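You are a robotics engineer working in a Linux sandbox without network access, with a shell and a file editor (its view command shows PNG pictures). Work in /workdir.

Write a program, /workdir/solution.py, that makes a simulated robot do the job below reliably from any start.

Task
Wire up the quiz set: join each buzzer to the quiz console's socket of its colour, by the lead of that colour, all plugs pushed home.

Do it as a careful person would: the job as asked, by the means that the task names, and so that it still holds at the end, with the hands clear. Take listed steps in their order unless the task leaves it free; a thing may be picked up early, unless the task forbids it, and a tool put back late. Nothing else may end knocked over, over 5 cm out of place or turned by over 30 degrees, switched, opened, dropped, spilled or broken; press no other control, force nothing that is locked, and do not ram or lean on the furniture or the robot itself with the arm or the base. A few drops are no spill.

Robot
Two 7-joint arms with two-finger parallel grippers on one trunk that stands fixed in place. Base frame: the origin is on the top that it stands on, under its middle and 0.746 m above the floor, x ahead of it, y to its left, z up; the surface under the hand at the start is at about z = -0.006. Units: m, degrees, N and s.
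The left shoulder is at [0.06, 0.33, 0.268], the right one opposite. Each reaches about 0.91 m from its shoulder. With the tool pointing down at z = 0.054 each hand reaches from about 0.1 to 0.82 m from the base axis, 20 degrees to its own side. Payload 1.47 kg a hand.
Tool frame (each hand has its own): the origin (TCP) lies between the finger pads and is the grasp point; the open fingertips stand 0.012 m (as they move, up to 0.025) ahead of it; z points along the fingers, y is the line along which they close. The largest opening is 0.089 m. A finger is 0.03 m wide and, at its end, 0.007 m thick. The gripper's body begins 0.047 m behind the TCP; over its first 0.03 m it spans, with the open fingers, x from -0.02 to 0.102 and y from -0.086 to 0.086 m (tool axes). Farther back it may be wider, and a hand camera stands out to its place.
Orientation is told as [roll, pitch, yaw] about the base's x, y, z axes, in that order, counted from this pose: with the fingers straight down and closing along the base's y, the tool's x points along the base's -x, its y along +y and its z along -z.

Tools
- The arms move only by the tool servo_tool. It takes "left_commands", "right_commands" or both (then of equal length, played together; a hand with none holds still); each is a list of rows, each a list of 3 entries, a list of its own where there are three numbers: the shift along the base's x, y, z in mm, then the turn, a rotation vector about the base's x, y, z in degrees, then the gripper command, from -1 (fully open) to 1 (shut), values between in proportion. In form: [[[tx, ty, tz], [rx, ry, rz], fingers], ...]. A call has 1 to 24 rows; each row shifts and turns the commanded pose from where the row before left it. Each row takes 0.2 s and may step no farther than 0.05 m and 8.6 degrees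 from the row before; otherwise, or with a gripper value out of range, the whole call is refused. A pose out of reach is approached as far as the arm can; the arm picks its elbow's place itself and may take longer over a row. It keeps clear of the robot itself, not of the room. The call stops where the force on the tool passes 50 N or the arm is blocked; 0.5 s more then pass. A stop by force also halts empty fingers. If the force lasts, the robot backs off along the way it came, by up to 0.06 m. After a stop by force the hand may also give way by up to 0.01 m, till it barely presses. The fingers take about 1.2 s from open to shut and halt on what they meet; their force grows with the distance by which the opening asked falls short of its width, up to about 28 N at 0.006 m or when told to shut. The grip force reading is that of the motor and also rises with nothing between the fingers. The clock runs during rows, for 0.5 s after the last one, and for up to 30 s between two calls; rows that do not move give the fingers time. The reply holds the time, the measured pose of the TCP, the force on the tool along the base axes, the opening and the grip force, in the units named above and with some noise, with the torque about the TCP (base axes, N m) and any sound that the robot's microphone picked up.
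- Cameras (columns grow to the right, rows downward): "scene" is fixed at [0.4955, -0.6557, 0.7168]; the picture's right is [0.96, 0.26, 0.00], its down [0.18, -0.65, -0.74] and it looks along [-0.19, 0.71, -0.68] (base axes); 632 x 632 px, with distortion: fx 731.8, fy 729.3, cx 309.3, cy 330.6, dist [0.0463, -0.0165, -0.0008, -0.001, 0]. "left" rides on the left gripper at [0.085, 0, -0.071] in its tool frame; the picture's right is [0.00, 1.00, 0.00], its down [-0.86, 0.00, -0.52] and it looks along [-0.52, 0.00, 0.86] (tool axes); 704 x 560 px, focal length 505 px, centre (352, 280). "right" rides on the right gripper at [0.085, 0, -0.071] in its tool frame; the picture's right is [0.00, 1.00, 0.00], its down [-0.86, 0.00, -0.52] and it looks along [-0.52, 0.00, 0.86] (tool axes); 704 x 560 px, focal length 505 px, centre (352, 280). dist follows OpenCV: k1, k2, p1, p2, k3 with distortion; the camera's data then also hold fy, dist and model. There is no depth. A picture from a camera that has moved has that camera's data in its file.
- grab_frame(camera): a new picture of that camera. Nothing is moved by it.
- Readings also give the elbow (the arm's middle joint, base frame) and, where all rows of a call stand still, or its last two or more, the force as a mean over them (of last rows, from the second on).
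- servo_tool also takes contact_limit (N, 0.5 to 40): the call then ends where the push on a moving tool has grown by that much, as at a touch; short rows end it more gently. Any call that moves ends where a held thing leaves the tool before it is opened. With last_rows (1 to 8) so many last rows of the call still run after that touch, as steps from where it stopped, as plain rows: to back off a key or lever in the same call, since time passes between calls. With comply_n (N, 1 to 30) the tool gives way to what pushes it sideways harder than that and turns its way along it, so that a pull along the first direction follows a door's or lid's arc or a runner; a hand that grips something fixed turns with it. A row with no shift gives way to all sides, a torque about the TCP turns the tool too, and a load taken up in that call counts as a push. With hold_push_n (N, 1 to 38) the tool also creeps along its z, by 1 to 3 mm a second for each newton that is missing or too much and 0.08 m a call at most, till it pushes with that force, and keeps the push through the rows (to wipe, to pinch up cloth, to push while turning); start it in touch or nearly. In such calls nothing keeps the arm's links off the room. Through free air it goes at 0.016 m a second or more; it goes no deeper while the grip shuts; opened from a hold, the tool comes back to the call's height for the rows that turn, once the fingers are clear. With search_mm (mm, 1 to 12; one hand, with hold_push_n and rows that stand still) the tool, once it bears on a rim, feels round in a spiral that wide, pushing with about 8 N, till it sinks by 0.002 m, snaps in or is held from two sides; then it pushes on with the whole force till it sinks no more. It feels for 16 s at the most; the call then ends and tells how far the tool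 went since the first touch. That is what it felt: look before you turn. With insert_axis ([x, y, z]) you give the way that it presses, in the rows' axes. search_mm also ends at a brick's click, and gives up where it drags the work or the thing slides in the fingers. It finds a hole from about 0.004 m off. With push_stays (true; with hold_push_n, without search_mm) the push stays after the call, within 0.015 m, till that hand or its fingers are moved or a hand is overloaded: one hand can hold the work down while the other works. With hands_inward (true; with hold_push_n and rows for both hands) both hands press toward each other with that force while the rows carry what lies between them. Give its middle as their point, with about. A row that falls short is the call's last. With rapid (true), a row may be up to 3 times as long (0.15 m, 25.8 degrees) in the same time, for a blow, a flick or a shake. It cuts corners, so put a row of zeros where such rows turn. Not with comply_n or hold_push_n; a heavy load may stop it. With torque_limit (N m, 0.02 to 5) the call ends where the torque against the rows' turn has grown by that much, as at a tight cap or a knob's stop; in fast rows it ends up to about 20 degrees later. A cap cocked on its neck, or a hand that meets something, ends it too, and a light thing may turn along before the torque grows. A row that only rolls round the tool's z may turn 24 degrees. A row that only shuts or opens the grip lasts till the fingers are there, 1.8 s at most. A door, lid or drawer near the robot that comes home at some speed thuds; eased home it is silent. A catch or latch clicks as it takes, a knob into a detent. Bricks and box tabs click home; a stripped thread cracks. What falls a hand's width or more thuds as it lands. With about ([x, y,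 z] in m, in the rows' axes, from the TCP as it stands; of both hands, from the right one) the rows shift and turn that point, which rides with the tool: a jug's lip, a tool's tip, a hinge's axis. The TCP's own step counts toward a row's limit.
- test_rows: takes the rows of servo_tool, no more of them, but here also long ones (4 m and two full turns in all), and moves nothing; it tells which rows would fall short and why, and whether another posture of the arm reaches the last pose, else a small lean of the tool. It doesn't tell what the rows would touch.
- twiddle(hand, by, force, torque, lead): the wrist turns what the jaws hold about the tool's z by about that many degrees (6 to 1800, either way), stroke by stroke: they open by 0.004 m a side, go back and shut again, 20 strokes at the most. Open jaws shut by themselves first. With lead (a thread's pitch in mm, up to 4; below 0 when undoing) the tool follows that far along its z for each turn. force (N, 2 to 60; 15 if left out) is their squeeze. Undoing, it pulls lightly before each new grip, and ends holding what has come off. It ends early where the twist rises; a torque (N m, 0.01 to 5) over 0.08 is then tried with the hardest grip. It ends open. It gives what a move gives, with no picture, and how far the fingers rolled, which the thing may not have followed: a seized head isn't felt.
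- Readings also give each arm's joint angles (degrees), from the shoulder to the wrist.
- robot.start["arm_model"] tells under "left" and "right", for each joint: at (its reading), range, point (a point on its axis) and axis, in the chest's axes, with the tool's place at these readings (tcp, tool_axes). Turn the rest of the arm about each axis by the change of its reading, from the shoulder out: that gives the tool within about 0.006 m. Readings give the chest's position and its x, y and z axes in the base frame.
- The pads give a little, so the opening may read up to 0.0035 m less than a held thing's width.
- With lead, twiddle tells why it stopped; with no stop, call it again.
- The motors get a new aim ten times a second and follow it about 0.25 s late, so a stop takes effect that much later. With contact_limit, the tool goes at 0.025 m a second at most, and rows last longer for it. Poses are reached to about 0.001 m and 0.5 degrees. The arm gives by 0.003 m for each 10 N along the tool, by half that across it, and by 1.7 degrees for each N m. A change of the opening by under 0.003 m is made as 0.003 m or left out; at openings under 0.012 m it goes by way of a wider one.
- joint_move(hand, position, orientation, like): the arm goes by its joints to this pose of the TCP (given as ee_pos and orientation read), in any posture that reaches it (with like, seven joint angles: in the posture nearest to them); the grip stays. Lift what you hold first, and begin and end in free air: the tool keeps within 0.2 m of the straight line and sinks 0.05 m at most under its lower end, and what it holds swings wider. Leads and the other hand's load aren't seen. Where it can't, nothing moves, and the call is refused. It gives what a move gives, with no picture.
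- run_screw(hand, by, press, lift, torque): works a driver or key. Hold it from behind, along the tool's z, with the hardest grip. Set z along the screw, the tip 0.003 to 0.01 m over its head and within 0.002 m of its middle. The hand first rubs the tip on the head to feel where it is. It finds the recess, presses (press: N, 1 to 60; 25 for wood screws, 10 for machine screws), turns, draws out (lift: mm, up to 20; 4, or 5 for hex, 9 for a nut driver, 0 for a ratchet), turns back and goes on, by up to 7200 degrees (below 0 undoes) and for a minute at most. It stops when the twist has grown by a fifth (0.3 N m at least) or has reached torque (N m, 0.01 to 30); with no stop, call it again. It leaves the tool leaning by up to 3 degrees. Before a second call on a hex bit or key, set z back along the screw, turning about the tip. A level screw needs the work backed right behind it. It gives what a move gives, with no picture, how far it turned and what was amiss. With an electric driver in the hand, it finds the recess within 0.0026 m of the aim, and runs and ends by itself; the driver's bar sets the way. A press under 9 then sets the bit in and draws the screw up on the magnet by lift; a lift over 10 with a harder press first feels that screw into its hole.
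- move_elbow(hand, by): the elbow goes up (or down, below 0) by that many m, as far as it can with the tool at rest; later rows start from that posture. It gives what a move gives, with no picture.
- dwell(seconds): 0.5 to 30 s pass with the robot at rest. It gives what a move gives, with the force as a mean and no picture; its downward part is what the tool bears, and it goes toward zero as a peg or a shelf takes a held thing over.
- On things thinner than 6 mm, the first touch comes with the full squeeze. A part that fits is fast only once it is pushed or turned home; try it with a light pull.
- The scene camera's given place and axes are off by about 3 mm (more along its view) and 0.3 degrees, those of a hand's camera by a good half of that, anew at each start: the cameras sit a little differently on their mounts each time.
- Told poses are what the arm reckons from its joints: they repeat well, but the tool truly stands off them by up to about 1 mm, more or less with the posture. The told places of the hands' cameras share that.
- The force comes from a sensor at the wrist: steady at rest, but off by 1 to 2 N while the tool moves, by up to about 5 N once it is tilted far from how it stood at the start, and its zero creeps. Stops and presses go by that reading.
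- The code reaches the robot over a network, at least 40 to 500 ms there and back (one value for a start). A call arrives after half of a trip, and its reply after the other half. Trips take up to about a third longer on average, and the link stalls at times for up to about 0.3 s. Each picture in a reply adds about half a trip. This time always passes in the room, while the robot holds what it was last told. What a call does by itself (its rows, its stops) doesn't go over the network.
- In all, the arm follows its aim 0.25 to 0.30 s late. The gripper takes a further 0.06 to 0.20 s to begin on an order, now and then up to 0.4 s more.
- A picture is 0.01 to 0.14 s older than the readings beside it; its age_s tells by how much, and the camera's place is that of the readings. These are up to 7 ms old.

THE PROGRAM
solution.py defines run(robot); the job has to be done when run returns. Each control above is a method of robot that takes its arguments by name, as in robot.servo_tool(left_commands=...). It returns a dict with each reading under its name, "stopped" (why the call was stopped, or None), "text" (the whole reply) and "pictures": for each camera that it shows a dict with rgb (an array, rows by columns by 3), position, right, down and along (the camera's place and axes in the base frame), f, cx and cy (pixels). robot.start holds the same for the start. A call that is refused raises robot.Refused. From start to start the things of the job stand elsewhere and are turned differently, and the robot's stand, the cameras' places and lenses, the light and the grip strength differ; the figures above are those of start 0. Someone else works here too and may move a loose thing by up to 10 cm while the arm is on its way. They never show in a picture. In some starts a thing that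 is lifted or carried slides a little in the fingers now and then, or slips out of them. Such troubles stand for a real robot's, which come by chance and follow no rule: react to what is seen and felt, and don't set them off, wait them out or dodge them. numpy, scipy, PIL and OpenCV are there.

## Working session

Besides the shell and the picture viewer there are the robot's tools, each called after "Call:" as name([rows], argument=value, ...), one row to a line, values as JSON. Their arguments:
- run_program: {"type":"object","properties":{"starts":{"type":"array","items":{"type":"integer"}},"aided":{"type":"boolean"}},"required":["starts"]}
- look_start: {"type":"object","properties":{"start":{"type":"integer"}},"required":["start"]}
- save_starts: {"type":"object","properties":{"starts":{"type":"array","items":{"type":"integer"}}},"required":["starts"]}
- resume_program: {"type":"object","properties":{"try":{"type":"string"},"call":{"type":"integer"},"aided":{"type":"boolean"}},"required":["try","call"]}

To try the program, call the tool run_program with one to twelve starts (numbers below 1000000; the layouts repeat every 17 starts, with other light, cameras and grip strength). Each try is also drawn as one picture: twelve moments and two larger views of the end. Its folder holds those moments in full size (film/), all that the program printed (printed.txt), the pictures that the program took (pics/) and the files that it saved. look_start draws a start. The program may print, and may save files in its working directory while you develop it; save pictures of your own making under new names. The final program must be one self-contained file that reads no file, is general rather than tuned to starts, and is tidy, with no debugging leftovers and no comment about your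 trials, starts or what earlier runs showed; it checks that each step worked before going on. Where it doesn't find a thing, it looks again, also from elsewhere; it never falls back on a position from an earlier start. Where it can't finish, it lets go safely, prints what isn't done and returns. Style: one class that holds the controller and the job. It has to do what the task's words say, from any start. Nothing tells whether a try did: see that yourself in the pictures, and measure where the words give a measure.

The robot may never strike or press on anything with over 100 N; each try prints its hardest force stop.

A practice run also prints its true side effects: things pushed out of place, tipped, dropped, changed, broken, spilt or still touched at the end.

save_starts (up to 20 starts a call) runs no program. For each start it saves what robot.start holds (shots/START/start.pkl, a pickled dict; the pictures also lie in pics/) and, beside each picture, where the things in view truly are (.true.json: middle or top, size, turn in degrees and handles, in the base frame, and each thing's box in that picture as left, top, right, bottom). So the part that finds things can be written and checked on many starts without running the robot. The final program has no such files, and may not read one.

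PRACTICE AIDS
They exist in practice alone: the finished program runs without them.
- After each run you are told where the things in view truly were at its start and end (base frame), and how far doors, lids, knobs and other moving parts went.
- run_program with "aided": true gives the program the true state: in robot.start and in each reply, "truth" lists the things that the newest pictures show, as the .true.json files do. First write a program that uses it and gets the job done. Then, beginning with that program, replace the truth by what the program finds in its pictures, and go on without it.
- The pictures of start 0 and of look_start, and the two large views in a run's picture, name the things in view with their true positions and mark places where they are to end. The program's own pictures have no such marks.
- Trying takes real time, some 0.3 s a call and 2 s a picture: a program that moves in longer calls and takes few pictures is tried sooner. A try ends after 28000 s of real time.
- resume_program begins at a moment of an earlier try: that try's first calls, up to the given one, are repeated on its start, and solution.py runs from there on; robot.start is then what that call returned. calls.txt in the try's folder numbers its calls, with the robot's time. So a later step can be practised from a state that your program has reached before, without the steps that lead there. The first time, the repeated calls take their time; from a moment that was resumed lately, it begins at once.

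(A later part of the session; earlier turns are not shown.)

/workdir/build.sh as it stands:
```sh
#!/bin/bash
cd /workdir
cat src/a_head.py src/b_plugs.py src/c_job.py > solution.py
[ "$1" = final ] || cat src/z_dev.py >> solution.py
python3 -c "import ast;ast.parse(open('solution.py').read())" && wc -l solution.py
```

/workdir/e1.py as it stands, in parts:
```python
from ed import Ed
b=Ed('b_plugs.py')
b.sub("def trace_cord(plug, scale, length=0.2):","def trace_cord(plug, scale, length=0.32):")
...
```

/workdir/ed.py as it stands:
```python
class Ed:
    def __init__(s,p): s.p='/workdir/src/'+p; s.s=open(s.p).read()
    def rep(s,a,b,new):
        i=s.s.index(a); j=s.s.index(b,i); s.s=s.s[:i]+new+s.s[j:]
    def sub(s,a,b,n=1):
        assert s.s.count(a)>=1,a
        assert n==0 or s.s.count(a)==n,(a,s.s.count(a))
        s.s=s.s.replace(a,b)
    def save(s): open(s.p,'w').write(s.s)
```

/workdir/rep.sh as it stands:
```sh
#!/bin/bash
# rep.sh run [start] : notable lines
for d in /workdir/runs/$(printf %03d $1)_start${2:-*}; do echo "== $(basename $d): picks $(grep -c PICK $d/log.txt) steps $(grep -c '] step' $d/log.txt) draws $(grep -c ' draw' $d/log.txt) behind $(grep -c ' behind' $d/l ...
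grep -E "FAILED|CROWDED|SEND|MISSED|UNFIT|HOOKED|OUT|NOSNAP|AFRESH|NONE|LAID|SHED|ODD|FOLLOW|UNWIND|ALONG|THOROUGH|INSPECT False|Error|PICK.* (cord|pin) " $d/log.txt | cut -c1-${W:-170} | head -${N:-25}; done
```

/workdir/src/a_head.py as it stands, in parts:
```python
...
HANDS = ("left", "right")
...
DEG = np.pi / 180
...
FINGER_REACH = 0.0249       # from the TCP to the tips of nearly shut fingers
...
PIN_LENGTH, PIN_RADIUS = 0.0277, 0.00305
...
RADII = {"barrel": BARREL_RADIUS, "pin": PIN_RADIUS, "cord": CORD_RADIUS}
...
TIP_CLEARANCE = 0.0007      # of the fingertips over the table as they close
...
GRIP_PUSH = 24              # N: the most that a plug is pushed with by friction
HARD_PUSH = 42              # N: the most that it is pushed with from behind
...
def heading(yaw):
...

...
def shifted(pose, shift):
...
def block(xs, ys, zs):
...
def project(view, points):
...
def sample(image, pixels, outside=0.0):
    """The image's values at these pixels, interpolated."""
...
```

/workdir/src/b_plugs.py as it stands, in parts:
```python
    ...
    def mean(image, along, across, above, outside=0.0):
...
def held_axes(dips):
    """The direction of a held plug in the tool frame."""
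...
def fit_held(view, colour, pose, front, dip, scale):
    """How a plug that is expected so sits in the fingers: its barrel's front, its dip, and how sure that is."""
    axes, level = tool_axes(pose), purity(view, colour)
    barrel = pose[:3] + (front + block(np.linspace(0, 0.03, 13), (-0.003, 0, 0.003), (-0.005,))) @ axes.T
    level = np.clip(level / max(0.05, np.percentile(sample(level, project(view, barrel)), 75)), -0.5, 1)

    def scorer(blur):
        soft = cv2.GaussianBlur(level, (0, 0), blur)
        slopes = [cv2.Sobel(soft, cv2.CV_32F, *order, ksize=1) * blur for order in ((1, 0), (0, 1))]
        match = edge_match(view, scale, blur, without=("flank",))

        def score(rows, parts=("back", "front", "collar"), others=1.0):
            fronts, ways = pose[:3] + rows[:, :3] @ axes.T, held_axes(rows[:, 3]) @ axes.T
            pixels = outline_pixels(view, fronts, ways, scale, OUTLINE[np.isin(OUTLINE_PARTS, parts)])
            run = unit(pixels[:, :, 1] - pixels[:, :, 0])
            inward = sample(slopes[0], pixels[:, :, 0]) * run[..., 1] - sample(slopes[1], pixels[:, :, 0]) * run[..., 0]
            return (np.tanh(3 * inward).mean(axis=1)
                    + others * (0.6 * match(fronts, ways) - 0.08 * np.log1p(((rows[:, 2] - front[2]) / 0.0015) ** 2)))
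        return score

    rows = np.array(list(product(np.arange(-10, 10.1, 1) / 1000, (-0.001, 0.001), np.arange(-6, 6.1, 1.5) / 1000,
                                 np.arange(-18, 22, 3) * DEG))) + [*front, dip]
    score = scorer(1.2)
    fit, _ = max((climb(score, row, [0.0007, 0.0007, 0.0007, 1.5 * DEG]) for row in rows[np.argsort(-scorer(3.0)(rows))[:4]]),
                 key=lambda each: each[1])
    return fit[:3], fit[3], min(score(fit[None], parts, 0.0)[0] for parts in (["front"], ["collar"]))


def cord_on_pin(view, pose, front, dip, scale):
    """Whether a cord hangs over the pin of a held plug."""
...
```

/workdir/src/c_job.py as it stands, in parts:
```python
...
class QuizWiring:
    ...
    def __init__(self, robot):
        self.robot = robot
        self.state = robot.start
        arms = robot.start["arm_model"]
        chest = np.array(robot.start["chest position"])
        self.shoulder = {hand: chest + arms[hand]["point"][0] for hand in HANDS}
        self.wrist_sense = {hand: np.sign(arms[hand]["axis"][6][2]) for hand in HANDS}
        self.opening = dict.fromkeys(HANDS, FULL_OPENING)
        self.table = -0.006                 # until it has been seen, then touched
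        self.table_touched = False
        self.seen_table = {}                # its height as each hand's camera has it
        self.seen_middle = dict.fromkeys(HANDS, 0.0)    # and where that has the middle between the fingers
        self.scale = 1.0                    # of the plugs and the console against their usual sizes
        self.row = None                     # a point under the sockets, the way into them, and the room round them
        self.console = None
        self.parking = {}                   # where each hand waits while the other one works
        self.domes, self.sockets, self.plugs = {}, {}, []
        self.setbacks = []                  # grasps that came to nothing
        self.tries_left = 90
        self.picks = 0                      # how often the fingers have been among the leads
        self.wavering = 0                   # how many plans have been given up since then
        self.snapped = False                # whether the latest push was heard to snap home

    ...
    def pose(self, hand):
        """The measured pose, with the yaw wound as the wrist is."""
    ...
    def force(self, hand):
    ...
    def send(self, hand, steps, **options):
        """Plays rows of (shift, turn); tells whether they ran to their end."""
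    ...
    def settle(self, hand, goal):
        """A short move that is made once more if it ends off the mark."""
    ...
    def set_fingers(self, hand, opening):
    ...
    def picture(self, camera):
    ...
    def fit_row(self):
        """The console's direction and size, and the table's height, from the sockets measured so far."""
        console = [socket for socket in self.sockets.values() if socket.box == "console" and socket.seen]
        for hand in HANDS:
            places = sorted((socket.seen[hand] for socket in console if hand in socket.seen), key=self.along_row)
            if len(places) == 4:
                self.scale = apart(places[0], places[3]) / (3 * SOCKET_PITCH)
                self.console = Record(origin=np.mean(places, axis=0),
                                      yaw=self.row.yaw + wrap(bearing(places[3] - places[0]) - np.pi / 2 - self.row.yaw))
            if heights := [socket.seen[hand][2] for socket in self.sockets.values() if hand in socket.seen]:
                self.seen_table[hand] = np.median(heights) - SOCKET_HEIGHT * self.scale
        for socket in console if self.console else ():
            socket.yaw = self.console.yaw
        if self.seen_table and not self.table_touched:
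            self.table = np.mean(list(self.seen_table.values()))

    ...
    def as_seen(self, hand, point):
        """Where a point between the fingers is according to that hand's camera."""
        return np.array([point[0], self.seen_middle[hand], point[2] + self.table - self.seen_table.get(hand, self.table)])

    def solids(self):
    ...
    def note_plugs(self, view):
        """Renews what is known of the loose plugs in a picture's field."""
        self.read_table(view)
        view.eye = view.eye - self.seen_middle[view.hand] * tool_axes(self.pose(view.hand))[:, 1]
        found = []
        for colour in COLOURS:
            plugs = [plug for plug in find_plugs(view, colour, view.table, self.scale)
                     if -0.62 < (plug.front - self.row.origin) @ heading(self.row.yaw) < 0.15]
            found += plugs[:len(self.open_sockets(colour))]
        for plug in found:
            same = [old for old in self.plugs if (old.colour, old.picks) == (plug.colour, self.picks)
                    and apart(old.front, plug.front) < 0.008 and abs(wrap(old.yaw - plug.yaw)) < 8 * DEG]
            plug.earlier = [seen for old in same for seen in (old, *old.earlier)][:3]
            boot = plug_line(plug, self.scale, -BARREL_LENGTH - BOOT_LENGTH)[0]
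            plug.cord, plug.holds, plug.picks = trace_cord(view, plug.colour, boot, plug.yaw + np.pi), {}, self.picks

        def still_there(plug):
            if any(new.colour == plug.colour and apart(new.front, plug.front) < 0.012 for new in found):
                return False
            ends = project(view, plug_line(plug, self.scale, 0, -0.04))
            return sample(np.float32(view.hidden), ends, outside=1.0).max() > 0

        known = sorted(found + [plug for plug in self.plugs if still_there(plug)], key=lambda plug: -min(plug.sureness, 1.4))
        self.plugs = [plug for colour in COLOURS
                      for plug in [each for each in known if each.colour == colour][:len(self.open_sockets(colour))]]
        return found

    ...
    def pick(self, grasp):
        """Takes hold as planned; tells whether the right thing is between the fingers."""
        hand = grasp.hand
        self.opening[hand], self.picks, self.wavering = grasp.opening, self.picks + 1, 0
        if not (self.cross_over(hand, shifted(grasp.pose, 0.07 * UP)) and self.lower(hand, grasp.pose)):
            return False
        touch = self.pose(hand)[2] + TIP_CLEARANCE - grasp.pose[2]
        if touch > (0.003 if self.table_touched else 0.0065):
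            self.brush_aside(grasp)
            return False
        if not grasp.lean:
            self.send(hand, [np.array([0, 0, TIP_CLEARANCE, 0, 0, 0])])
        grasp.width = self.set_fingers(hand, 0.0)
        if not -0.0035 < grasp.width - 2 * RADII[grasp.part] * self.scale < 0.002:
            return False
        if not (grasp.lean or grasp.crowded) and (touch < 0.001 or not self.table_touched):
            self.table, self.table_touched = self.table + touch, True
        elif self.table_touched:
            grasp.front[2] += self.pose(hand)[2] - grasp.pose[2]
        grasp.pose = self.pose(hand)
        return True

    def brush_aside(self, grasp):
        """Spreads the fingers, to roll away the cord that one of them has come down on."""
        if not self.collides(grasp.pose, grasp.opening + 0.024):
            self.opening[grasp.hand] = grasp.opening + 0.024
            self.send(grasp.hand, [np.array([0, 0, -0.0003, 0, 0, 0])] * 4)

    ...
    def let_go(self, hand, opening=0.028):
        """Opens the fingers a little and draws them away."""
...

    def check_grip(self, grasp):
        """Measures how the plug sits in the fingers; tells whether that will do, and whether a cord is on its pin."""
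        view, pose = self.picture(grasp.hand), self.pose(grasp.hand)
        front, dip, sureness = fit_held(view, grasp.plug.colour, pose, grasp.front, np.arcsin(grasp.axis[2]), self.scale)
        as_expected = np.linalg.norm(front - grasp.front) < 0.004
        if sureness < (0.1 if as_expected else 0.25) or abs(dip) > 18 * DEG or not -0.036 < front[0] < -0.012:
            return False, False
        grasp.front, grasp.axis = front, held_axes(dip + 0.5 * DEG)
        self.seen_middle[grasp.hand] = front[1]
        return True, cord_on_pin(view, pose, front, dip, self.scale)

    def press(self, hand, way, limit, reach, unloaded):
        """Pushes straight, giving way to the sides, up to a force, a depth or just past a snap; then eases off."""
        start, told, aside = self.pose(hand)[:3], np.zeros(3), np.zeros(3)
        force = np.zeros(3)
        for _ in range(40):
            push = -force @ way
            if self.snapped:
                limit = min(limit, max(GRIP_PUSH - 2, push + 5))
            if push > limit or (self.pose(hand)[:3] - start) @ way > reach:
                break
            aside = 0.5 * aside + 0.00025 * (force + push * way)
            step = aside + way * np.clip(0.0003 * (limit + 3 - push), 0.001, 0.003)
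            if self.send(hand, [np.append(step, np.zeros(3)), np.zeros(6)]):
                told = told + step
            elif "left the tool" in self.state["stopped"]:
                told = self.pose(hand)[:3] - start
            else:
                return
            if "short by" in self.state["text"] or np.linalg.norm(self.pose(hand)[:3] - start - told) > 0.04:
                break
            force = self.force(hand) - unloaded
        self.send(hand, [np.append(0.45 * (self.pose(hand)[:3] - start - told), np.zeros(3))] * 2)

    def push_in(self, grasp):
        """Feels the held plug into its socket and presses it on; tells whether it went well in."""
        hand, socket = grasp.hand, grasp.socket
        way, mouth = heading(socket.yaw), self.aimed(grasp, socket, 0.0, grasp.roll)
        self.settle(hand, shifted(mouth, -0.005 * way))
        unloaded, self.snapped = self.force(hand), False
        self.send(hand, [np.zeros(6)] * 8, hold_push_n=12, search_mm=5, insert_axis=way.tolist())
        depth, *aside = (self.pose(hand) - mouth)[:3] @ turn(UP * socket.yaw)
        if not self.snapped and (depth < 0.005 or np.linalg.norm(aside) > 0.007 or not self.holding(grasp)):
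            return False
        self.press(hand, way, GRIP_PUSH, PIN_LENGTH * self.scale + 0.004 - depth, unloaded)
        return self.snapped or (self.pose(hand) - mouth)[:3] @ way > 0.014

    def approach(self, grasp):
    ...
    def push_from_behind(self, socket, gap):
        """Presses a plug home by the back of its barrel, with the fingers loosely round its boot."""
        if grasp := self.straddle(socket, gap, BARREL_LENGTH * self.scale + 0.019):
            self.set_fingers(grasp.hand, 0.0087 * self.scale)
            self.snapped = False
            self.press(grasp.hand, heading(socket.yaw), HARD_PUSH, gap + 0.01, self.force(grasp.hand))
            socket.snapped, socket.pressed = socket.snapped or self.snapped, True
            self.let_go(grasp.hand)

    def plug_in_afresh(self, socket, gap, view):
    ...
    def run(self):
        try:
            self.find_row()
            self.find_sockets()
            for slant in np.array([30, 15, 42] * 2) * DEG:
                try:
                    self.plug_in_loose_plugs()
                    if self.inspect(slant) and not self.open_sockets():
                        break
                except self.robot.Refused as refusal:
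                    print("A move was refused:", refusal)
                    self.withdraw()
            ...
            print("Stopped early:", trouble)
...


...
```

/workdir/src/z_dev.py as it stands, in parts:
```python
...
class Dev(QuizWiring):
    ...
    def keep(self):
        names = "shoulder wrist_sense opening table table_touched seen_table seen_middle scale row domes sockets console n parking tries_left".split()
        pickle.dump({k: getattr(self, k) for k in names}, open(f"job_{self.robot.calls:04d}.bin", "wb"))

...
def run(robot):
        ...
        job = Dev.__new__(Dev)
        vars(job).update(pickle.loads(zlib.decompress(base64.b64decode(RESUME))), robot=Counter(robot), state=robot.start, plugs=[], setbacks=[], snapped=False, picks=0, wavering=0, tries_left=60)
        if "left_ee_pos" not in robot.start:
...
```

```bash
cd /workdir && python3 - <<'E'
from ed import Ed
b=Ed('b_plugs.py')
b.sub('''    barrel = pose[:3] + (front + block(np.linspace(0, 0.03, 13), (-0.003, 0, 0.003), (-0.005,))) @ axes.T
    level = np.clip(level / max(0.05, np.percentile(sample(level, project(view, barrel)), 75)), -0.5, 1)
''','''    fronts = front * [1, 0, 1] + np.outer(np.arange(-7, 7.1, 0.5) / 1000, [0, 1, 0])
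    barrels = fronts[:, None] + block(np.linspace(0, 0.03, 13), np.linspace(-0.006, 0.006, 13), (-0.003,))
    levels = sample(level, project(view, pose[:3] + barrels @ axes.T))
    best = np.maximum(levels, 0).mean(axis=1).argmax()
    front, level = fronts[best], np.clip(level / max(0.05, np.percentile(levels[best], 75)), -0.5, 1)
''')
b.sub('''np.arange(-10, 10.1, 1) / 1000, (-0.001, 0.001), np.arange(-6, 6.1, 1.5) / 1000,
                                 np.arange(-18, 22, 3) * DEG))) + [*front, dip]''','''np.arange(-10, 16.1, 1) / 1000, (-0.0005, 0.0005), np.arange(-7.5, 6.1, 1.5) / 1000,
                                 np.arange(-18, 31, 3) * DEG))) + [*front, dip]''')
b.save()
E
time python3 t_grip.py 19 | tail -50
```

```text
019.10:015 r blue [-1.3  0.8  1.9] pitch 0.6 true 2.1 q 0.66 dprior [-1.8  0.3  2. ]
019.10:018 r blue [-0.6  0.4  0.7] pitch -6.6 true -3.9 q 0.88 dprior [-1.6 -0.2  0. ]
019.15:024 r yellow [ 1.1 -1.2 -2.3] pitch -0.1 true 0.3 q 0.60 dprior [1.  0.4 0.4]
019.15:027 l yellow [-1.5  0.8  0.8] pitch -3.8 true 3.0 q 0.72 dprior [-1.   0.3 -0. ]
019.16:029 r blue [-3.5 -2.7  1.3] pitch -1.7 true 0.1 q 0.76 dprior [-2.7  0.   2.1]
019.26:014 l yellow [ 1.4 -0.2  0.6] pitch -1.1 true -1.0 q 0.24 dprior [ 0.7 -0.2 -0.1]
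019.26:017 l yellow [ 0.7 -0.1 -0.2] pitch -0.6 true -0.7 q 0.31 dprior [-0.4  0.1  0.1]
019.26:020 l yellow [ 1.6  0.2 -0.6] pitch -0.1 true 0.1 q 0.25 dprior [-0.1  0.1 -0. ]
019.26:026 l yellow [0.9 0.6 0.8] pitch -0.4 true -0.1 q 0.26 dprior [ 0.  -0.1  0.1]
019.3:031 l yellow [ 1.6 -0.7  0.3] pitch -2.6 true 0.1 q 0.58 dprior [-0.7  0.3 -0.1]
020.103:011 r blue [-3.   0.6  1.9] pitch 2.4 true 3.0 q 0.93 dprior [-1.3  0.8 -0.1]
020.103:027 l blue [0.4 0.9 0.3] pitch -1.3 true 0.1 q 0.40 dprior [-0.3 -0.7  0.7]
020.104:013 r blue [ 1.2 -1.4  0.6] pitch -2.6 true 0.3 q 0.77 dprior [-1.9 -0.8 -0.2]
020.104:018 r green [ 2.2 -0.7  0.1] pitch -3.1 true 0.1 q 0.90 dprior [-2.1 -0.  -0.1]
020.106:025 l yellow [ 0.9 -1.4  0.3] pitch -0.3 true -0.1 q 0.39 dprior [-0.1  0.2  0.1]
020.107:043 l red [-2.3  0.3  2.2] pitch 0.3 true 0.1 q 0.71 dprior [-0.9  0.2  2.2]
022.102:020 l yellow [-1.3  0.3  0.1] pitch 0.3 true -0.3 q 0.43 dprior [-0.7  0.1  0.2]
022.103:011 r red [-4.8  1.1  1.8] pitch -5.6 true -2.8 q 0.67 dprior [-2.6  0.7 -0.7]
022.103:018 r green [-3.   0.8  0.2] pitch 1.2 true 1.8 q 0.87 dprior [-1.8  0.1  0.4]
022.103:027 l blue [ 0.4  0.7 -0. ] pitch -0.3 true 0.3 q 0.27 dprior [-0.1 -0.   1.1]
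022.103:032 r blue [-3.   0.7  0.5] pitch 2.4 true 3.4 q 0.93 dprior [0.5 0.1 0.3]
022.104:013 r blue [ 1.8 -1.5  1.3] pitch -2.6 true 0.1 q 0.76 dprior [-2.1 -1.2  0.2]
022.104:018 r green [ 3.9 -1.6 -0.1] pitch -0.6 true -0.1 q 0.88 dprior [-0.9  0.4  0.3]
022.104:020 r blue [ 4.1 -0.2  0.7] pitch -0.3 true -0.2 q 0.74 dprior [-0.2  0.1  0.6]
022.104:028 r green [ 3.7 -1.5 -0. ] pitch -1.0 true -0.0 q 0.91 dprior [-0.7 -0.2  0.6]
022.106:024 l yellow [ 0.9 -1.2 -0.7] pitch -0.6 true 0.4 q 0.40 dprior [-0.7  0.1 -0. ]
022.109:054 l red [ 3.5 -2.2 -2. ] pitch 0.4 true -0.2 q 0.76 dprior [1.3 0.3 0.7]
022.109:057 l yellow [ 3.1 -4.   1.3] pitch 0.1 true 0.3 q 0.71 dprior [ 2.3 -0.2  0.4]
022.109:060 r blue [-3.4 -4.7  1.3] pitch 11.7 true 13.0 q 0.86 dprior [ 2.5 -4.1 -0. ]
022.109:063 r blue [-4.  -5.   1.2] pitch 14.4 true 16.1 q 0.85 dprior [ 4.7 -4.6 -0.8]
022.109:066 r blue [-3.  -4.7  1.3] pitch 16.7 true 18.1 q 0.93 dprior [ 7.  -4.3 -2.1]
022.109:080 r blue [-3.2 -3.1  1.3] pitch 16.3 true 17.0 q 0.89 dprior [ 5.8 -4.4 -1. ]
022.109:089 r blue [-4.2 -3.9  1.9] pitch 18.9 true 20.0 q 0.86 dprior [ 6.1 -4.6 -2. ]
022.109:101 r blue [-3.8 -3.7  2.6] pitch 15.2 true 16.1 q 0.83 dprior [ 3.3 -4.4 -0.1]
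022.109:110 r blue [-5.6 -2.9  2.7] pitch 22.9 true 24.2 q 0.67 dprior [ 7.5 -4.4 -3. ]
022.109:113 r blue [-3.1 -4.3  0.7] pitch 24.5 true 25.1 q 0.77 dprior [11.3 -4.3 -5.2]
022.109:121 r blue [-3.1 -3.7  1.4] pitch 20.7 true 22.1 q 0.76 dprior [ 5.6 -4.3 -3.1]
022.109:131 r blue [-5.4 -4.1  3.6] pitch 21.9 true 23.1 q 0.66 dprior [ 3.6 -4.1 -1.8]
022.109:137 r blue [-3.8 -4.3  1.9] pitch 20.2 true 21.1 q 0.81 dprior [ 5.  -4.1 -2.3]
022.109:148 r blue [-3.8 -4.6  1.5] pitch 20.4 true 21.9 q 0.86 dprior [ 7.1 -4.3 -2.6]
174 mean [-0.26 -1.47  0.2  -0.6 ] std [1.79 1.56 0.85 0.84] q [0.24 0.29 0.45 0.68 0.79]
real	2m9.040s
user	2m3.676s
sys	0m6.950s
```

```bash
cd /workdir && python3 - <<'E'
from ed import Ed
c=Ed('c_job.py')
c.sub('''        self.table = -0.006                 # until it has been seen, then touched
        self.table_touched = False
        self.seen_table = {}                # its height as each hand's camera has it
        self.seen_middle = dict.fromkeys(HANDS, 0.0)    # and where that has the middle between the fingers
''','''        self.table = -0.006                 # the table's height, until it has been seen and then felt
        self.felt_table = {}                # the same as each hand feels it
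        self.seen_table = {}                # and as each hand's camera has it
        self.seen_middle = {}               # where each camera has the middle between its fingers
''')
c.sub('if self.seen_table and not self.table_touched:','if self.seen_table and not self.felt_table:')
c.sub('''        return np.array([point[0], self.seen_middle[hand], point[2] + self.table - self.seen_table.get(hand, self.table)])
''','''        lower = self.felt_table.get(hand, self.table) - self.seen_table.get(hand, self.table)
        return np.array([point[0], self.seen_middle.get(hand, 0.0), point[2] + lower])
''')
c.sub('self.seen_middle[view.hand] *','self.seen_middle.get(view.hand, 0.0) *')
c.rep('        touch = self.pose(hand)[2] + TIP_CLEARANCE','    def brush_aside(','''        table = self.table + self.pose(hand)[2] + TIP_CLEARANCE - grasp.pose[2]
        early = table - self.felt_table.get(hand, self.table)
        if early > (0.003 if hand in self.felt_table and self.brushed_at != self.picks - 1 else 0.0055):
            self.brush_aside(grasp)
            return False
        if not grasp.lean:
            self.send(hand, [np.array([0, 0, TIP_CLEARANCE, 0, 0, 0])])
        grasp.width = self.set_fingers(hand, 0.0)
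        if not -0.0035 < grasp.width - 2 * RADII[grasp.part] * self.scale < 0.002:
            return False
        grasp.front[2] += early
        grasp.pose = self.pose(hand)
        if not (grasp.lean or grasp.crowded) and (early < 0.001 or hand not in self.felt_table):
            self.felt_table[hand] = table
            self.table = min(self.felt_table.values())
        return True

''')
c.sub('''come down on."""
        if not self.collides''','''come down on."""
        self.brushed_at = self.picks
        if not self.collides''')
c.sub('''        self.wavering = 0  ''','''        self.brushed_at = None              # the latest of these times that they came down on something
        self.wavering = 0  ''')
c.sub("how many plans have been given up since then","how many plans in a row have been given up")
c.rep('    def check_grip(','    def press(','''    def free_pin(self, grasp):
        """How much of a held plug's pin stands out beyond the fingers."""
        corners = np.array([(-0.015, 0, FINGER_REACH), (-0.015, 0, -0.018)])
        return PIN_LENGTH * self.scale - max(0.0, *((corners - grasp.front) @ grasp.axis))

    def check_grip(self, grasp):
        """Measures how the plug sits in the fingers; tells whether that will do, and whether a cord is on its pin."""
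        view, pose = self.picture(grasp.hand), self.pose(grasp.hand)
        front, dip, sureness = fit_held(view, grasp.plug.colour, pose, grasp.front, np.arcsin(grasp.axis[2]), self.scale)
        as_expected = np.linalg.norm((front - grasp.front)[::2]) < 0.004
        if sureness < (0.1 if as_expected else 0.25):
            return True, False
        grasp.front, grasp.axis = front, held_axes(dip + 0.5 * DEG)
        self.seen_middle[grasp.hand] = front[1]
        fit = -18 * DEG < dip < 28 * DEG and front[0] > -0.036 and self.free_pin(grasp) > 0.013
        return fit, cord_on_pin(view, pose, front, dip, self.scale)

''')
c.sub('''        self.press(hand, way, GRIP_PUSH, PIN_LENGTH * self.scale + 0.004 - depth, unloaded)
        return self.snapped or (self.pose(hand) - mouth)[:3] @ way > 0.014
''','''        self.press(hand, way, GRIP_PUSH, self.free_pin(grasp) + 0.004 - depth, unloaded)
        return self.snapped or (self.pose(hand) - mouth)[:3] @ way > min(0.014, self.free_pin(grasp) - 0.004)
''')
c.sub('''            self.set_fingers(grasp.hand, 0.0087 * self.scale)
            self.snapped = False
            self.press(grasp.hand, heading(socket.yaw), HARD_PUSH, gap + 0.01, self.force(grasp.hand))
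            socket.snapped, socket.pressed = socket.snapped or self.snapped, True
            self.let_go(grasp.hand)
''','''            hand, way, loose = grasp.hand, heading(socket.yaw), 0.0087 * self.scale
            if self.set_fingers(hand, loose) > loose + 0.003:
                self.set_fingers(hand, grasp.opening)
                self.settle(hand, shifted(self.pose(hand), -0.004 * way))
                self.set_fingers(hand, loose)
            self.snapped = False
            self.press(hand, way, HARD_PUSH, gap + 0.013, self.force(hand))
            socket.snapped, socket.pressed = socket.snapped or self.snapped, True
            self.let_go(hand)
''')
c.save()
z=Ed('z_dev.py'); z.sub('table table_touched','table felt_table'); z.sub('picks=0, wavering=0,','picks=0, wavering=0, brushed_at=None,'); z.save()
E
grep -n table_touched src/*.py; ./build.sh dev; sed -n '/c246/,$p' runs/022_start107/log.txt | cut -c1-150; grep -A8 "grip#16" runs/022_start107/log.txt | cut -c1-150
```

```text
1831 solution.py
[475s c246]   behind red buzzer 8.8 snap peak 23
[475s c246]   ALONG
[478s c248]  look#31 l y(0.388,0.307;-4|2.1)
[478s c248] step l yellow barrel (359,309,25|0,0,-4) console 1.32
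[488s c251]  look#32 l y(0.390,0.308;-4|1.7)
[497s c256] PICK#32 ok l yellow barrel (361,310,25|0,0,-4) ('console', 0) o21 c1.1  dz 0.6 w 14.4
[501s c257]   draw 59.4
[504s c258]   SEND left {'contact_limit': 11} LIMIT heard None F [ 7.   1.4 -3.3] w 0.0144
[516s c263]   LAID (366,232,120|1,0,-6)
[520s c265]   tuck left 0.86 -> 0.10 
[520s c266]  look#33 l y(0.395,0.230;-5|1.9)
[520s c266] step l yellow barrel (375,232,25|0,0,-5) console 1.03
[521s c268]  look#34 l y(0.395,0.229;-6|2.0)
[530s c273] PICK#34 ok l yellow barrel (375,232,25|0,0,-6) ('console', -7) o27 c1.0  dz 0.0 w 14.8
[541s c275]   grip#35 ok  prior [-20.8   0.3  20.7] fit [-20.9   0.3  21.3] 0.7 true [-20.   -0.2  18.5] 0 F1
[571s c287]   push in it sank [29.6  0.3 -0.8] snap peak 25
[579s c292]   seat#36 blue buzzer 0.2 true 0.7
[581s c294]   seat#37 green buzzer 0.1 true -0.2
[587s c297]   seat#38 green console -0.2 true 1.2
[587s c297]   seat#38 blue console 0.1 true 0.7
[587s c297]   seat#38 red console 0.2 true 0.2
[587s c297]   seat#38 yellow console 0.2 true 2.3
[589s c299]   seat#39 yellow buzzer 9.8 true 12.2
[610s c314]   behind yellow buzzer 9.8 snap peak 23
[620s c317]   seat#40 red buzzer 0.1 true 2.0
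[620s c317] INSPECT False
[624s c320]   seat#41 blue buzzer 0.5 true 0.7
[626s c322]   seat#42 green buzzer 0.6 true -0.2
[630s c324]   tuck right -0.44 -> -0.16 
[630s c325]   seat#43 green console 2.2 true 1.2
[653s c344]   behind green console 2.2 NOSNAP peak 43
[653s c344]   seat#43 blue console 0.3 true 0.7
[653s c344]   seat#43 red console 0.5 true 0.2
[653s c344]   seat#43 yellow console 0.1 true -0.3
[659s c347]   seat#44 yellow buzzer -0.2 true 2.2
[661s c349]   seat#45 red buzzer 0.5 true 2.0
[661s c349] INSPECT False
[666s c352]   seat#46 blue buzzer 0.1 true 0.7
[668s c354]   seat#47 green buzzer 0.0 true -0.2
[670s c356]   seat#48 green console -0.1 true 1.2
[670s c356]   seat#48 blue console 0.1 true 0.7
[670s c356]   seat#48 red console 0.1 true 0.2
[670s c356]   seat#48 yellow console 0.2 true -0.3
[677s c359]   seat#49 yellow buzzer -0.1 true 2.2
[678s c361]   seat#50 red buzzer 0.2 true 2.0
[678s c361] INSPECT True
[680s c362] END real 1009
[188s c111]   grip#16 ok  prior [-20.8   0.   20.8] fit [-20.    0.4  21.5] 0.5 true [-18.9   0.4  18.3] 0 F0
[202s c120]   push in it sank [19.3 -0.1 -0.1] nosnap peak 24
[205s c123]   seat#17 yellow buzzer NONE true 12.2
[205s c123] step r blue barrel (341,-63,25|0,0,354) buzzer 1.33
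[211s c126]  look#18 r g(0.379,-0.138;26|2.0) g(0.310,-0.132;-3|2.0) b(0.369,-0.066;-7|2.0)
[219s c131] PICK#18 ok r blue barrel (349,-64,25|0,0,353) ('buzzer', 0) o27 c1.2  dz -0.0 w 14.4
[235s c133]   grip#19 ok  prior [-20.8  -1.   17.9] fit [-21.   -0.7  18.4] -0.2 true [-21.4   0.4  18.1] 0 F0
[251s c143]   push in it sank [29.4  0.2 -0.4] snap peak 22
[254s c145] step r green barrel (290,-130,25|0,0,357) console 0.77
```

```bash
cd /workdir && sed -i 's/np.array(\[30, 15, 42\] \* 2)/np.array([30, 40, 22] * 2)/' src/c_job.py && ./build.sh dev
```

```text
1831 solution.py
```

Call:
run_program(starts=[109,110,111,112,113,114,115,116,117,118,122,125], aided=true)

```text
start 109: the program ran to its end; ended at 609 s after 334 calls; force stops 0; side effects: none; picture: runs/023_start109/film.png
truly, at the start (base frame, m): yellow lead middle [0.268, 0.39, -0.004]; yellow plug middle [0.413, 0.344, 0.001], turned -82.0 degrees; yellow plug middle [0.38, 0.443, 0.001], turned -92.0 degrees; red lead middle [0.211, 0.219, -0.004]; red plug middle [0.284, 0.117, 0.001], turned -119.0 degrees; red plug middle [0.341, 0.186, 0.001], turned -126.0 degrees; blue lead middle [0.239, -0.033, -0.001]; blue plug middle [0.35, 0.039, 0.001], turned -71.0 degrees; blue plug middle [0.373, -0.027, 0.001], turned -75.0 degrees; green lead middle [0.27, -0.164, -0.002]; green plug middle [0.369, -0.084, 0.002], turned -78.0 degrees; green plug middle [0.419, -0.22, 0.001], turned -105.0 degrees
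truly, at the end (base frame, m): yellow lead middle [0.371, 0.249, 0.005]; yellow plug middle [0.492, 0.285, 0.022], turned -93.0 degrees; red lead middle [0.373, 0.27, 0.005]; red plug middle [0.498, 0.419, 0.022], turned -92.0 degrees; blue lead middle [0.359, -0.082, 0.006]; blue plug middle [0.483, 0.061, 0.022], turned -92.0 degrees; blue plug middle [0.467, -0.249, 0.022], turned -93.0 degrees; green lead middle [0.357, -0.06, 0.004]; green plug middle [0.48, 0.014, 0.022], turned -93.0 degrees; green plug middle [0.473, -0.115, 0.022], turned -93.0 degrees
All eight plugs are home.

start 110: the program ran to its end; ended at 597 s after 262 calls; force stops 0; side effects: none; picture: runs/023_start110/film.png
truly, at the start (base frame, m): yellow lead middle [0.258, 0.277, 0.002]; yellow plug middle [0.382, 0.301, 0.005], turned -65.0 degrees; yellow plug middle [0.363, 0.367, 0.005], turned -63.0 degrees; red lead middle [0.257, 0.215, 0.001]; red plug middle [0.384, 0.181, 0.005], turned -90.0 degrees; red plug middle [0.386, 0.249, 0.005], turned -87.0 degrees; blue lead middle [0.278, 0.054, 0.002]; blue plug middle [0.39, 0.039, 0.005], turned -132.0 degrees; blue plug middle [0.389, -0.063, 0.005], turned -128.0 degrees; green lead middle [0.296, -0.313, 0.001]; green plug middle [0.445, -0.248, 0.005], turned -96.0 degrees; green plug middle [0.413, -0.4, 0.005], turned -104.0 degrees
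truly, at the end (base frame, m): yellow lead middle [0.316, 0.157, 0.008]; yellow plug middle [0.454, 0.104, 0.026], turned -84.0 degrees; yellow plug middle [0.44, 0.231, 0.026], turned -84.0 degrees; red lead middle [0.328, 0.195, 0.01]; red plug middle [0.459, 0.056, 0.026], turned -84.0 degrees; red plug middle [0.426, 0.366, 0.026], turned -84.0 degrees; blue lead middle [0.364, -0.156, 0.009]; blue plug middle [0.464, 0.009, 0.026], turned -84.0 degrees; green lead middle [0.386, -0.158, 0.015]; green plug middle [0.482, -0.166, 0.026], turned -84.0 degrees; green plug middle [0.469, -0.039, 0.026], turned -84.0 degrees
All eight plugs are home.

start 111: the program ran to its end; ended at 748 s after 367 calls; force stops 0; side effects: none; picture: runs/023_start111/film.png
truly, at the start (base frame, m): yellow lead middle [0.191, 0.092, -0.005]; yellow plug middle [0.259, 0.14, -0.001], turned -33.0 degrees; yellow plug middle [0.317, 0.182, -0.001], turned -50.0 degrees; red lead middle [0.273, -0.013, -0.005]; red plug middle [0.407, -0.013, -0.001], turned -87.0 degrees; red plug middle [0.386, 0.046, -0.001], turned -83.0 degrees; blue lead middle [0.218, -0.218, -0.006]; blue plug middle [0.327, -0.129, -0.001], turned -71.0 degrees; blue plug middle [0.358, -0.236, -0.001], turned -71.0 degrees; green lead middle [0.191, -0.504, -0.006]; green plug middle [0.238, -0.388, -0.001], turned -43.0 degrees; green plug middle [0.322, -0.435, -0.001], turned -41.0 degrees
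truly, at the end (base frame, m): yellow lead middle [0.31, 0.055, 0.003]; yellow plug middle [0.44, 0.105, 0.021], turned -92.0 degrees; red lead middle [0.323, 0.083, 0.004]; red plug middle [0.444, 0.24, 0.021], turned -92.0 degrees; blue lead middle [0.316, -0.245, 0.002]; blue plug middle [0.422, -0.43, 0.021], turned -92.0 degrees; green lead middle [0.334, -0.203, 0.009]; green plug middle [0.427, -0.295, 0.021], turned -92.0 degrees; green plug middle [0.431, -0.168, 0.021], turned -92.0 degrees
All eight plugs are home.

start 112: the program ran to its end; ended at 662 s after 345 calls; force stops 0; side effects: none; picture: runs/023_start112/film.png
truly, at the start (base frame, m): yellow lead middle [0.253, 0.359, -0.003]; yellow plug middle [0.334, 0.293, 0.002], turned -93.0 degrees; yellow plug middle [0.425, 0.402, 0.002], turned -90.0 degrees; red lead middle [0.263, 0.12, -0.003]; red plug middle [0.344, 0.007, 0.002], turned -130.0 degrees; red plug middle [0.411, 0.108, 0.002], turned -104.0 degrees; blue lead middle [0.242, -0.153, -0.002]; blue plug middle [0.35, -0.071, 0.002], turned -64.0 degrees; blue plug middle [0.376, -0.142, 0.002], turned -70.0 degrees; green lead middle [0.253, -0.223, -0.003]; green plug middle [0.399, -0.202, 0.002], turned -122.0 degrees; green plug middle [0.352, -0.319, 0.002], turned -120.0 degrees
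truly, at the end (base frame, m): yellow lead middle [0.368, 0.173, 0.011]; yellow plug middle [0.462, 0.203, 0.023], turned -91.0 degrees; red lead middle [0.345, 0.18, 0.006]; red plug middle [0.464, 0.338, 0.023], turned -91.0 degrees; blue lead middle [0.34, -0.173, 0.005]; blue plug middle [0.452, -0.332, 0.023], turned -91.0 degrees; green lead middle [0.324, -0.14, 0.005]; green plug middle [0.455, -0.197, 0.023], turned -91.0 degrees
All eight plugs are home.

start 113: the program ran to its end; ended at 647 s after 328 calls; force stops 0; side effects: none; picture: runs/023_start113/film.png
truly, at the start (base frame, m): yellow lead middle [0.226, 0.342, -0.004]; yellow plug middle [0.402, 0.298, -0.001], turned -94.0 degrees; red lead middle [0.213, 0.201, -0.005]; red plug middle [0.309, 0.157, -0.001], turned -103.0 degrees; red plug middle [0.345, 0.159, -0.001], turned -118.0 degrees; blue lead middle [0.203, -0.123, -0.005]; blue plug middle [0.308, -0.011, -0.001], turned -54.0 degrees; blue plug middle [0.268, -0.072, -0.001], turned -27.0 degrees; green lead middle [0.278, -0.255, -0.005]; green plug middle [0.436, -0.273, -0.001], turned -108.0 degrees; green plug middle [0.354, -0.311, -0.001], turned -95.0 degrees
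truly, at the end (base frame, m): yellow lead middle [0.388, 0.104, 0.012]; yellow plug middle [0.462, 0.235, 0.021], turned -89.0 degrees; red lead middle [0.348, 0.208, 0.003]; red plug middle [0.46, 0.37, 0.021], turned -89.0 degrees; blue lead middle [0.353, -0.144, 0.002]; blue plug middle [0.47, -0.3, 0.021], turned -89.0 degrees; green lead middle [0.394, -0.094, 0.024]; green plug middle [0.468, -0.165, 0.021], turned -90.0 degrees
All eight plugs are home.

start 114: the program ran to its end; ended at 614 s after 349 calls; force stops 0; side effects: none; picture: runs/023_start114/film.png
truly, at the start (base frame, m): yellow lead middle [0.272, 0.19, 0.003]; yellow plug middle [0.414, 0.196, 0.006], turned -76.0 degrees; yellow plug middle [0.374, 0.26, 0.006], turned -70.0 degrees; red lead middle [0.278, 0.101, 0.003]; red plug middle [0.349, 0.006, 0.006], turned -125.0 degrees; red plug middle [0.411, 0.042, 0.006], turned -125.0 degrees; blue lead middle [0.322, -0.186, 0.002]; blue plug middle [0.379, -0.077, 0.006], turned -41.0 degrees; blue plug middle [0.444, -0.114, 0.006], turned -44.0 degrees; green lead middle [0.305, -0.385, 0.002]; green plug middle [0.425, -0.3, 0.006], turned -71.0 degrees; green plug middle [0.421, -0.377, 0.006], turned -61.0 degrees
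truly, at the end (base frame, m): yellow lead middle [0.381, 0.157, 0.016]; yellow plug middle [0.476, 0.179, 0.028], turned -90.0 degrees; yellow plug middle [0.476, 0.051, 0.028], turned -91.0 degrees; red lead middle [0.359, 0.156, 0.009]; red plug middle [0.475, 0.003, 0.028], turned -90.0 degrees; red plug middle [0.476, 0.314, 0.028], turned -90.0 degrees; blue lead middle [0.358, -0.195, 0.01]; blue plug middle [0.475, -0.045, 0.028], turned -90.0 degrees; blue plug middle [0.472, -0.356, 0.028], turned -90.0 degrees; green lead middle [0.344, -0.161, 0.009]; green plug middle [0.474, -0.092, 0.028], turned -90.0 degrees; green plug middle [0.473, -0.221, 0.028], turned -91.0 degrees
All eight plugs are home.

start 115: the program ran to its end; ended at 541 s after 302 calls; force stops 0; side effects: none; picture: runs/023_start115/film.png
truly, at the start (base frame, m): yellow lead middle [0.251, 0.203, -0.002]; yellow plug middle [0.372, 0.256, 0.001], turned -52.0 degrees; yellow plug middle [0.329, 0.311, 0.001], turned -51.0 degrees; red lead middle [0.205, 0.113, -0.003]; red plug middle [0.318, 0.044, 0.001], turned -106.0 degrees; red plug middle [0.336, 0.112, 0.001], turned -106.0 degrees; blue lead middle [0.206, -0.091, -0.004]; blue plug middle [0.356, -0.058, 0.001], turned -87.0 degrees; blue plug middle [0.313, -0.151, 0.001], turned -102.0 degrees; green lead middle [0.235, -0.284, -0.004]; green plug middle [0.339, -0.264, 0.001], turned -100.0 degrees; green plug middle [0.383, -0.324, 0.001], turned -97.0 degrees
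truly, at the end (base frame, m): yellow lead middle [0.322, 0.164, 0.004]; yellow plug middle [0.456, 0.092, 0.022], turned -86.0 degrees; yellow plug middle [0.444, 0.221, 0.022], turned -85.0 degrees; red lead middle [0.332, 0.191, 0.005]; red plug middle [0.46, 0.045, 0.022], turned -86.0 degrees; red plug middle [0.433, 0.355, 0.022], turned -85.0 degrees; blue lead middle [0.36, -0.163, 0.005]; blue plug middle [0.464, -0.002, 0.022], turned -85.0 degrees; blue plug middle [0.488, -0.312, 0.022], turned -85.0 degrees; green lead middle [0.343, -0.133, 0.005]; green plug middle [0.468, -0.049, 0.022], turned -85.0 degrees; green plug middle [0.477, -0.178, 0.022], turned -85.0 degrees
All eight plugs are home.

start 116: the program ran to its end; ended at 596 s after 322 calls; force stops 0; side effects: none; picture: runs/023_start116/film.png
truly, at the start (base frame, m): yellow lead middle [0.332, 0.441, -0.006]; yellow plug middle [0.375, 0.289, -0.002], turned -165.0 degrees; yellow plug middle [0.379, 0.369, -0.002], turned 178.0 degrees; red lead middle [0.3, 0.144, -0.004]; red plug middle [0.426, 0.058, -0.002], turned -112.0 degrees; red plug middle [0.435, 0.193, -0.002], turned -84.0 degrees; blue lead middle [0.26, 0.035, -0.006]; blue plug middle [0.403, 0.002, -0.002], turned -102.0 degrees; blue plug middle [0.326, -0.082, -0.002], turned -141.0 degrees; green lead middle [0.142, -0.183, -0.006]; green plug middle [0.296, -0.184, -0.002], turned -94.0 degrees; green plug middle [0.234, -0.209, -0.002], turned -85.0 degrees
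truly, at the end (base frame, m): yellow lead middle [0.352, 0.212, 0.001]; yellow plug middle [0.487, 0.259, 0.019], turned -97.0 degrees; red lead middle [0.368, 0.245, 0.002]; red plug middle [0.502, 0.393, 0.019], turned -97.0 degrees; blue lead middle [0.334, -0.083, 0.006]; blue plug middle [0.424, -0.273, 0.019], turned -97.0 degrees
All eight plugs are home.

start 117: the program ran to its end; ended at 708 s after 330 calls; force stops 0; side effects: none; picture: runs/023_start117/film.png
truly, at the start (base frame, m): yellow lead middle [0.262, 0.358, -0.003]; yellow plug middle [0.348, 0.29, 0.001], turned -120.0 degrees; yellow plug middle [0.38, 0.289, 0.001], turned -124.0 degrees; red lead middle [0.332, 0.051, -0.003]; red plug middle [0.443, -0.076, 0.001], turned -127.0 degrees; red plug middle [0.416, 0.025, 0.001], turned -149.0 degrees; blue lead middle [0.252, -0.158, -0.003]; blue plug middle [0.325, -0.086, 0.001], turned -72.0 degrees; blue plug middle [0.389, -0.105, 0.001], turned -55.0 degrees; green lead middle [0.255, -0.372, -0.003]; green plug middle [0.319, -0.329, 0.001], turned -101.0 degrees; green plug middle [0.411, -0.336, 0.001], turned -67.0 degrees
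truly, at the end (base frame, m): yellow lead middle [0.352, 0.13, 0.009]; yellow plug middle [0.448, 0.179, 0.022], turned -84.0 degrees; yellow plug middle [0.462, 0.049, 0.022], turned -85.0 degrees; red lead middle [0.334, 0.145, 0.006]; red plug middle [0.467, 0.003, 0.022], turned -85.0 degrees; red plug middle [0.434, 0.313, 0.022], turned -84.0 degrees; blue lead middle [0.371, -0.196, 0.008]; blue plug middle [0.471, -0.043, 0.022], turned -84.0 degrees; blue plug middle [0.501, -0.353, 0.022], turned -85.0 degrees; green lead middle [0.384, -0.186, 0.008]; green plug middle [0.487, -0.219, 0.022], turned -85.0 degrees; green plug middle [0.476, -0.089, 0.022], turned -84.0 degrees
All eight plugs are home.

start 118: the program ran to its end; ended at 756 s after 437 calls; force stops 0; side effects: none; picture: runs/023_start118/film.png
truly, at the start (base frame, m): yellow lead middle [0.219, 0.207, -0.007]; yellow plug middle [0.358, 0.196, -0.003], turned -77.0 degrees; yellow plug middle [0.327, 0.255, -0.003], turned -87.0 degrees; red lead middle [0.271, 0.013, -0.006]; red plug middle [0.404, 0.011, -0.003], turned -75.0 degrees; red plug middle [0.385, 0.079, -0.003], turned -75.0 degrees; blue lead middle [0.213, -0.102, -0.007]; blue plug middle [0.344, -0.075, -0.002], turned -95.0 degrees; blue plug middle [0.339, -0.147, -0.003], turned -96.0 degrees; green lead middle [0.291, -0.319, -0.007]; green plug middle [0.422, -0.298, -0.003], turned -97.0 degrees; green plug middle [0.415, -0.39, -0.003], turned -106.0 degrees
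truly, at the end (base frame, m): yellow lead middle [0.322, 0.181, 0.01]; yellow plug middle [0.451, 0.095, 0.019], turned -88.0 degrees; yellow plug middle [0.446, 0.223, 0.019], turned -88.0 degrees; red lead middle [0.348, 0.166, 0.003]; red plug middle [0.442, 0.358, 0.019], turned -88.0 degrees; blue lead middle [0.356, -0.125, 0.003]; green lead middle [0.328, -0.103, 0.0]
All eight plugs are home.

start 122: the program ran to its end; ended at 573 s after 315 calls; force stops 0; side effects: none; picture: runs/023_start122/film.png
truly, at the start (base frame, m): yellow lead middle [0.245, 0.313, -0.006]; yellow plug middle [0.402, 0.274, -0.001], turned -84.0 degrees; yellow plug middle [0.348, 0.354, -0.001], turned -97.0 degrees; red lead middle [0.233, 0.107, -0.006]; red plug middle [0.347, 0.03, -0.001], turned -105.0 degrees; red plug middle [0.363, 0.104, -0.001], turned -114.0 degrees; blue lead middle [0.224, -0.023, -0.004]; blue plug middle [0.362, -0.021, -0.001], turned -104.0 degrees; blue plug middle [0.335, -0.047, -0.001], turned -87.0 degrees; green lead middle [0.241, -0.33, -0.006]; green plug middle [0.387, -0.276, -0.001], turned -88.0 degrees; green plug middle [0.358, -0.383, -0.001], turned -80.0 degrees
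truly, at the end (base frame, m): yellow lead middle [0.293, 0.154, 0.002]; yellow plug middle [0.427, 0.199, 0.022], turned -93.0 degrees; red lead middle [0.307, 0.182, 0.003]; red plug middle [0.433, 0.333, 0.022], turned -93.0 degrees; blue lead middle [0.291, -0.173, 0.003]; blue plug middle [0.416, -0.027, 0.022], turned -92.0 degrees; blue plug middle [0.403, -0.336, 0.022], turned -93.0 degrees; green lead middle [0.276, -0.127, 0.003]; green plug middle [0.414, -0.078, 0.022], turned -92.0 degrees; green plug middle [0.409, -0.201, 0.022], turned -93.0 degrees
All eight plugs are home.

start 125: the program ran to its end; ended at 844 s after 440 calls; force stops 0; side effects: none; picture: runs/023_start125/film.png
truly, at the start (base frame, m): yellow lead middle [0.777, -0.038, -0.003]; yellow plug middle [0.806, -0.194, 0.002], turned -140.0 degrees; yellow plug middle [0.858, -0.111, 0.002], turned -160.0 degrees; red lead middle [0.636, 0.01, -0.002]; red plug middle [0.591, -0.115, 0.002], turned 175.0 degrees; red plug middle [0.661, -0.122, 0.002], turned 176.0 degrees; blue lead middle [0.496, 0.025, -0.001]; blue plug middle [0.517, -0.062, 0.002], turned 153.0 degrees; blue plug middle [0.462, -0.13, 0.002], turned 174.0 degrees; green lead middle [0.206, 0.124, -0.003]; green plug middle [0.235, -0.027, 0.002], turned -175.0 degrees; green plug middle [0.134, 0.015, 0.002], turned 161.0 degrees
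truly, at the end (base frame, m): yellow lead middle [0.601, -0.087, 0.029]; yellow plug middle [0.58, -0.2, 0.023], turned 175.0 degrees; yellow plug middle [0.707, -0.211, 0.023], turned -5.0 degrees; red lead middle [0.679, -0.098, 0.005]; red plug middle [0.532, -0.196, 0.023], turned 175.0 degrees; red plug middle [0.842, -0.223, 0.023], turned 175.0 degrees; blue lead middle [0.337, -0.061, 0.006]; blue plug middle [0.484, -0.191, 0.023], turned 175.0 degrees; blue plug middle [0.175, -0.162, 0.023], turned 175.0 degrees; green lead middle [0.406, -0.049, 0.005]; green plug middle [0.436, -0.187, 0.023], turned 175.0 degrees; green plug middle [0.309, -0.175, 0.023], turned 175.0 degrees
All eight plugs are home.
```

```bash
cd /workdir; cp -r src src_023; N=40 W=160 ./rep.sh 23 | grep -vE "LAID|ALONG|PICK.* ok .* (cord|pin) "
```

```text
== 023_start109: picks 9 steps 12 draws 1 behind 5 surveys 1 [609s c334] END real 1163
[584s c321]   UNWIND left [-147   16  127  126  -14   65 -128] [  33  -17  -54  126  -15   65 -128] (441,508,234|0,0,65) (441,508,234|0,0,65) None
== 023_start110: picks 9 steps 9 draws 0 behind 1 surveys 1 [596s c262] END real 1079
== 023_start111: picks 11 steps 13 draws 3 behind 5 surveys 1 [748s c367] END real 1362
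== 023_start112: picks 10 steps 11 draws 2 behind 5 surveys 1 [662s c345] END real 1168
== 023_start113: picks 9 steps 13 draws 4 behind 4 surveys 1 [647s c328] END real 1145
[497s c257]   UNWIND right [-139   19  122  126  -17   66 -126] [  40  -18  -57  126  -17   65 -126] (450,-487,232|0,0,298) (450,-486,232|0,0,298) None
== 023_start114: picks 9 steps 11 draws 2 behind 5 surveys 1 [614s c349] END real 1173
[289s c171]   UNWIND left [-148   16  128  125  -14   66 -129] [  31  -16  -51  125  -13   66 -129] (444,501,239|0,0,64) (444,501,239|0,0,64) None
[586s c331]   behind red console 2.4 NOSNAP peak 43
[594s c336] INSPECT False
== 023_start115: picks 9 steps 13 draws 2 behind 3 surveys 1 [541s c302] END real 1036
== 023_start116: picks 10 steps 10 draws 3 behind 2 surveys 1 [596s c322] END real 1134
[432s c230]   UNWIND left [-138   21  119  126  -20   66  157] [ 40 -20 -60 126 -19  65 156] (440,508,231|0,0,345) (440,509,231|0,0,345) None
[567s c306]   seat#40 yellow buzzer NONE true 1.2
[577s c309] INSPECT False
== 023_start117: picks 12 steps 13 draws 4 behind 1 surveys 1 [708s c330] END real 1278
[352s c174]   MISSED left (270,253,37|0,0,357) at (270,252,49|0,0,357) [ -5 -32  36 176  34  35 176] ["row 1: the arm would meet the robot's body; short by 0.01
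== 023_start118: picks 14 steps 17 draws 3 behind 6 surveys 1 [756s c437] END real 1644
[426s c256]   SEND left {'contact_limit': 11} LIMIT heard None F [ 0.7 -2.1 -0.9] w 0.014
[463s c271]   SEND left {'contact_limit': 11} LIMIT heard None F [ 1.2 -5.4 -2.7] w 0.014
[491s c286]   SEND left {'contact_limit': 11} LIMIT heard None F [-0.1  0.4  2.6] w 0.0145
[494s c287]   SEND left {'contact_limit': 11} the held thing left the tool; the commanded pose is now the measured o heard None F [-0.2  1.9  0.1] w 0.0147
== 023_start122: picks 10 steps 11 draws 1 behind 2 surveys 1 [573s c315] END real 1074
== 023_start125: picks 15 steps 17 draws 4 behind 4 surveys 1 [844s c440] END real 1576
[287s c156]   MISSED right (821,-200,114|0,-28,266) at (821,-195,116|0,-28,266) [  0  52  16  70 -30  34 -57] []
[331s c185]   SEND right {'contact_limit': 11} LIMIT heard None F [-3.1 -4.1 -0.5] w 0.0036
[362s c201]   SEND left {'contact_limit': 11} LIMIT heard None F [-1.1 -3.3 -1.1] w 0.0036
[825s c430]   UNWIND left [-166   12  143  126   -8   64  146] [ 15 -13 -37 126  -8  64 147] (440,507,234|0,0,345) (440,507,234|0,0,345) None
```

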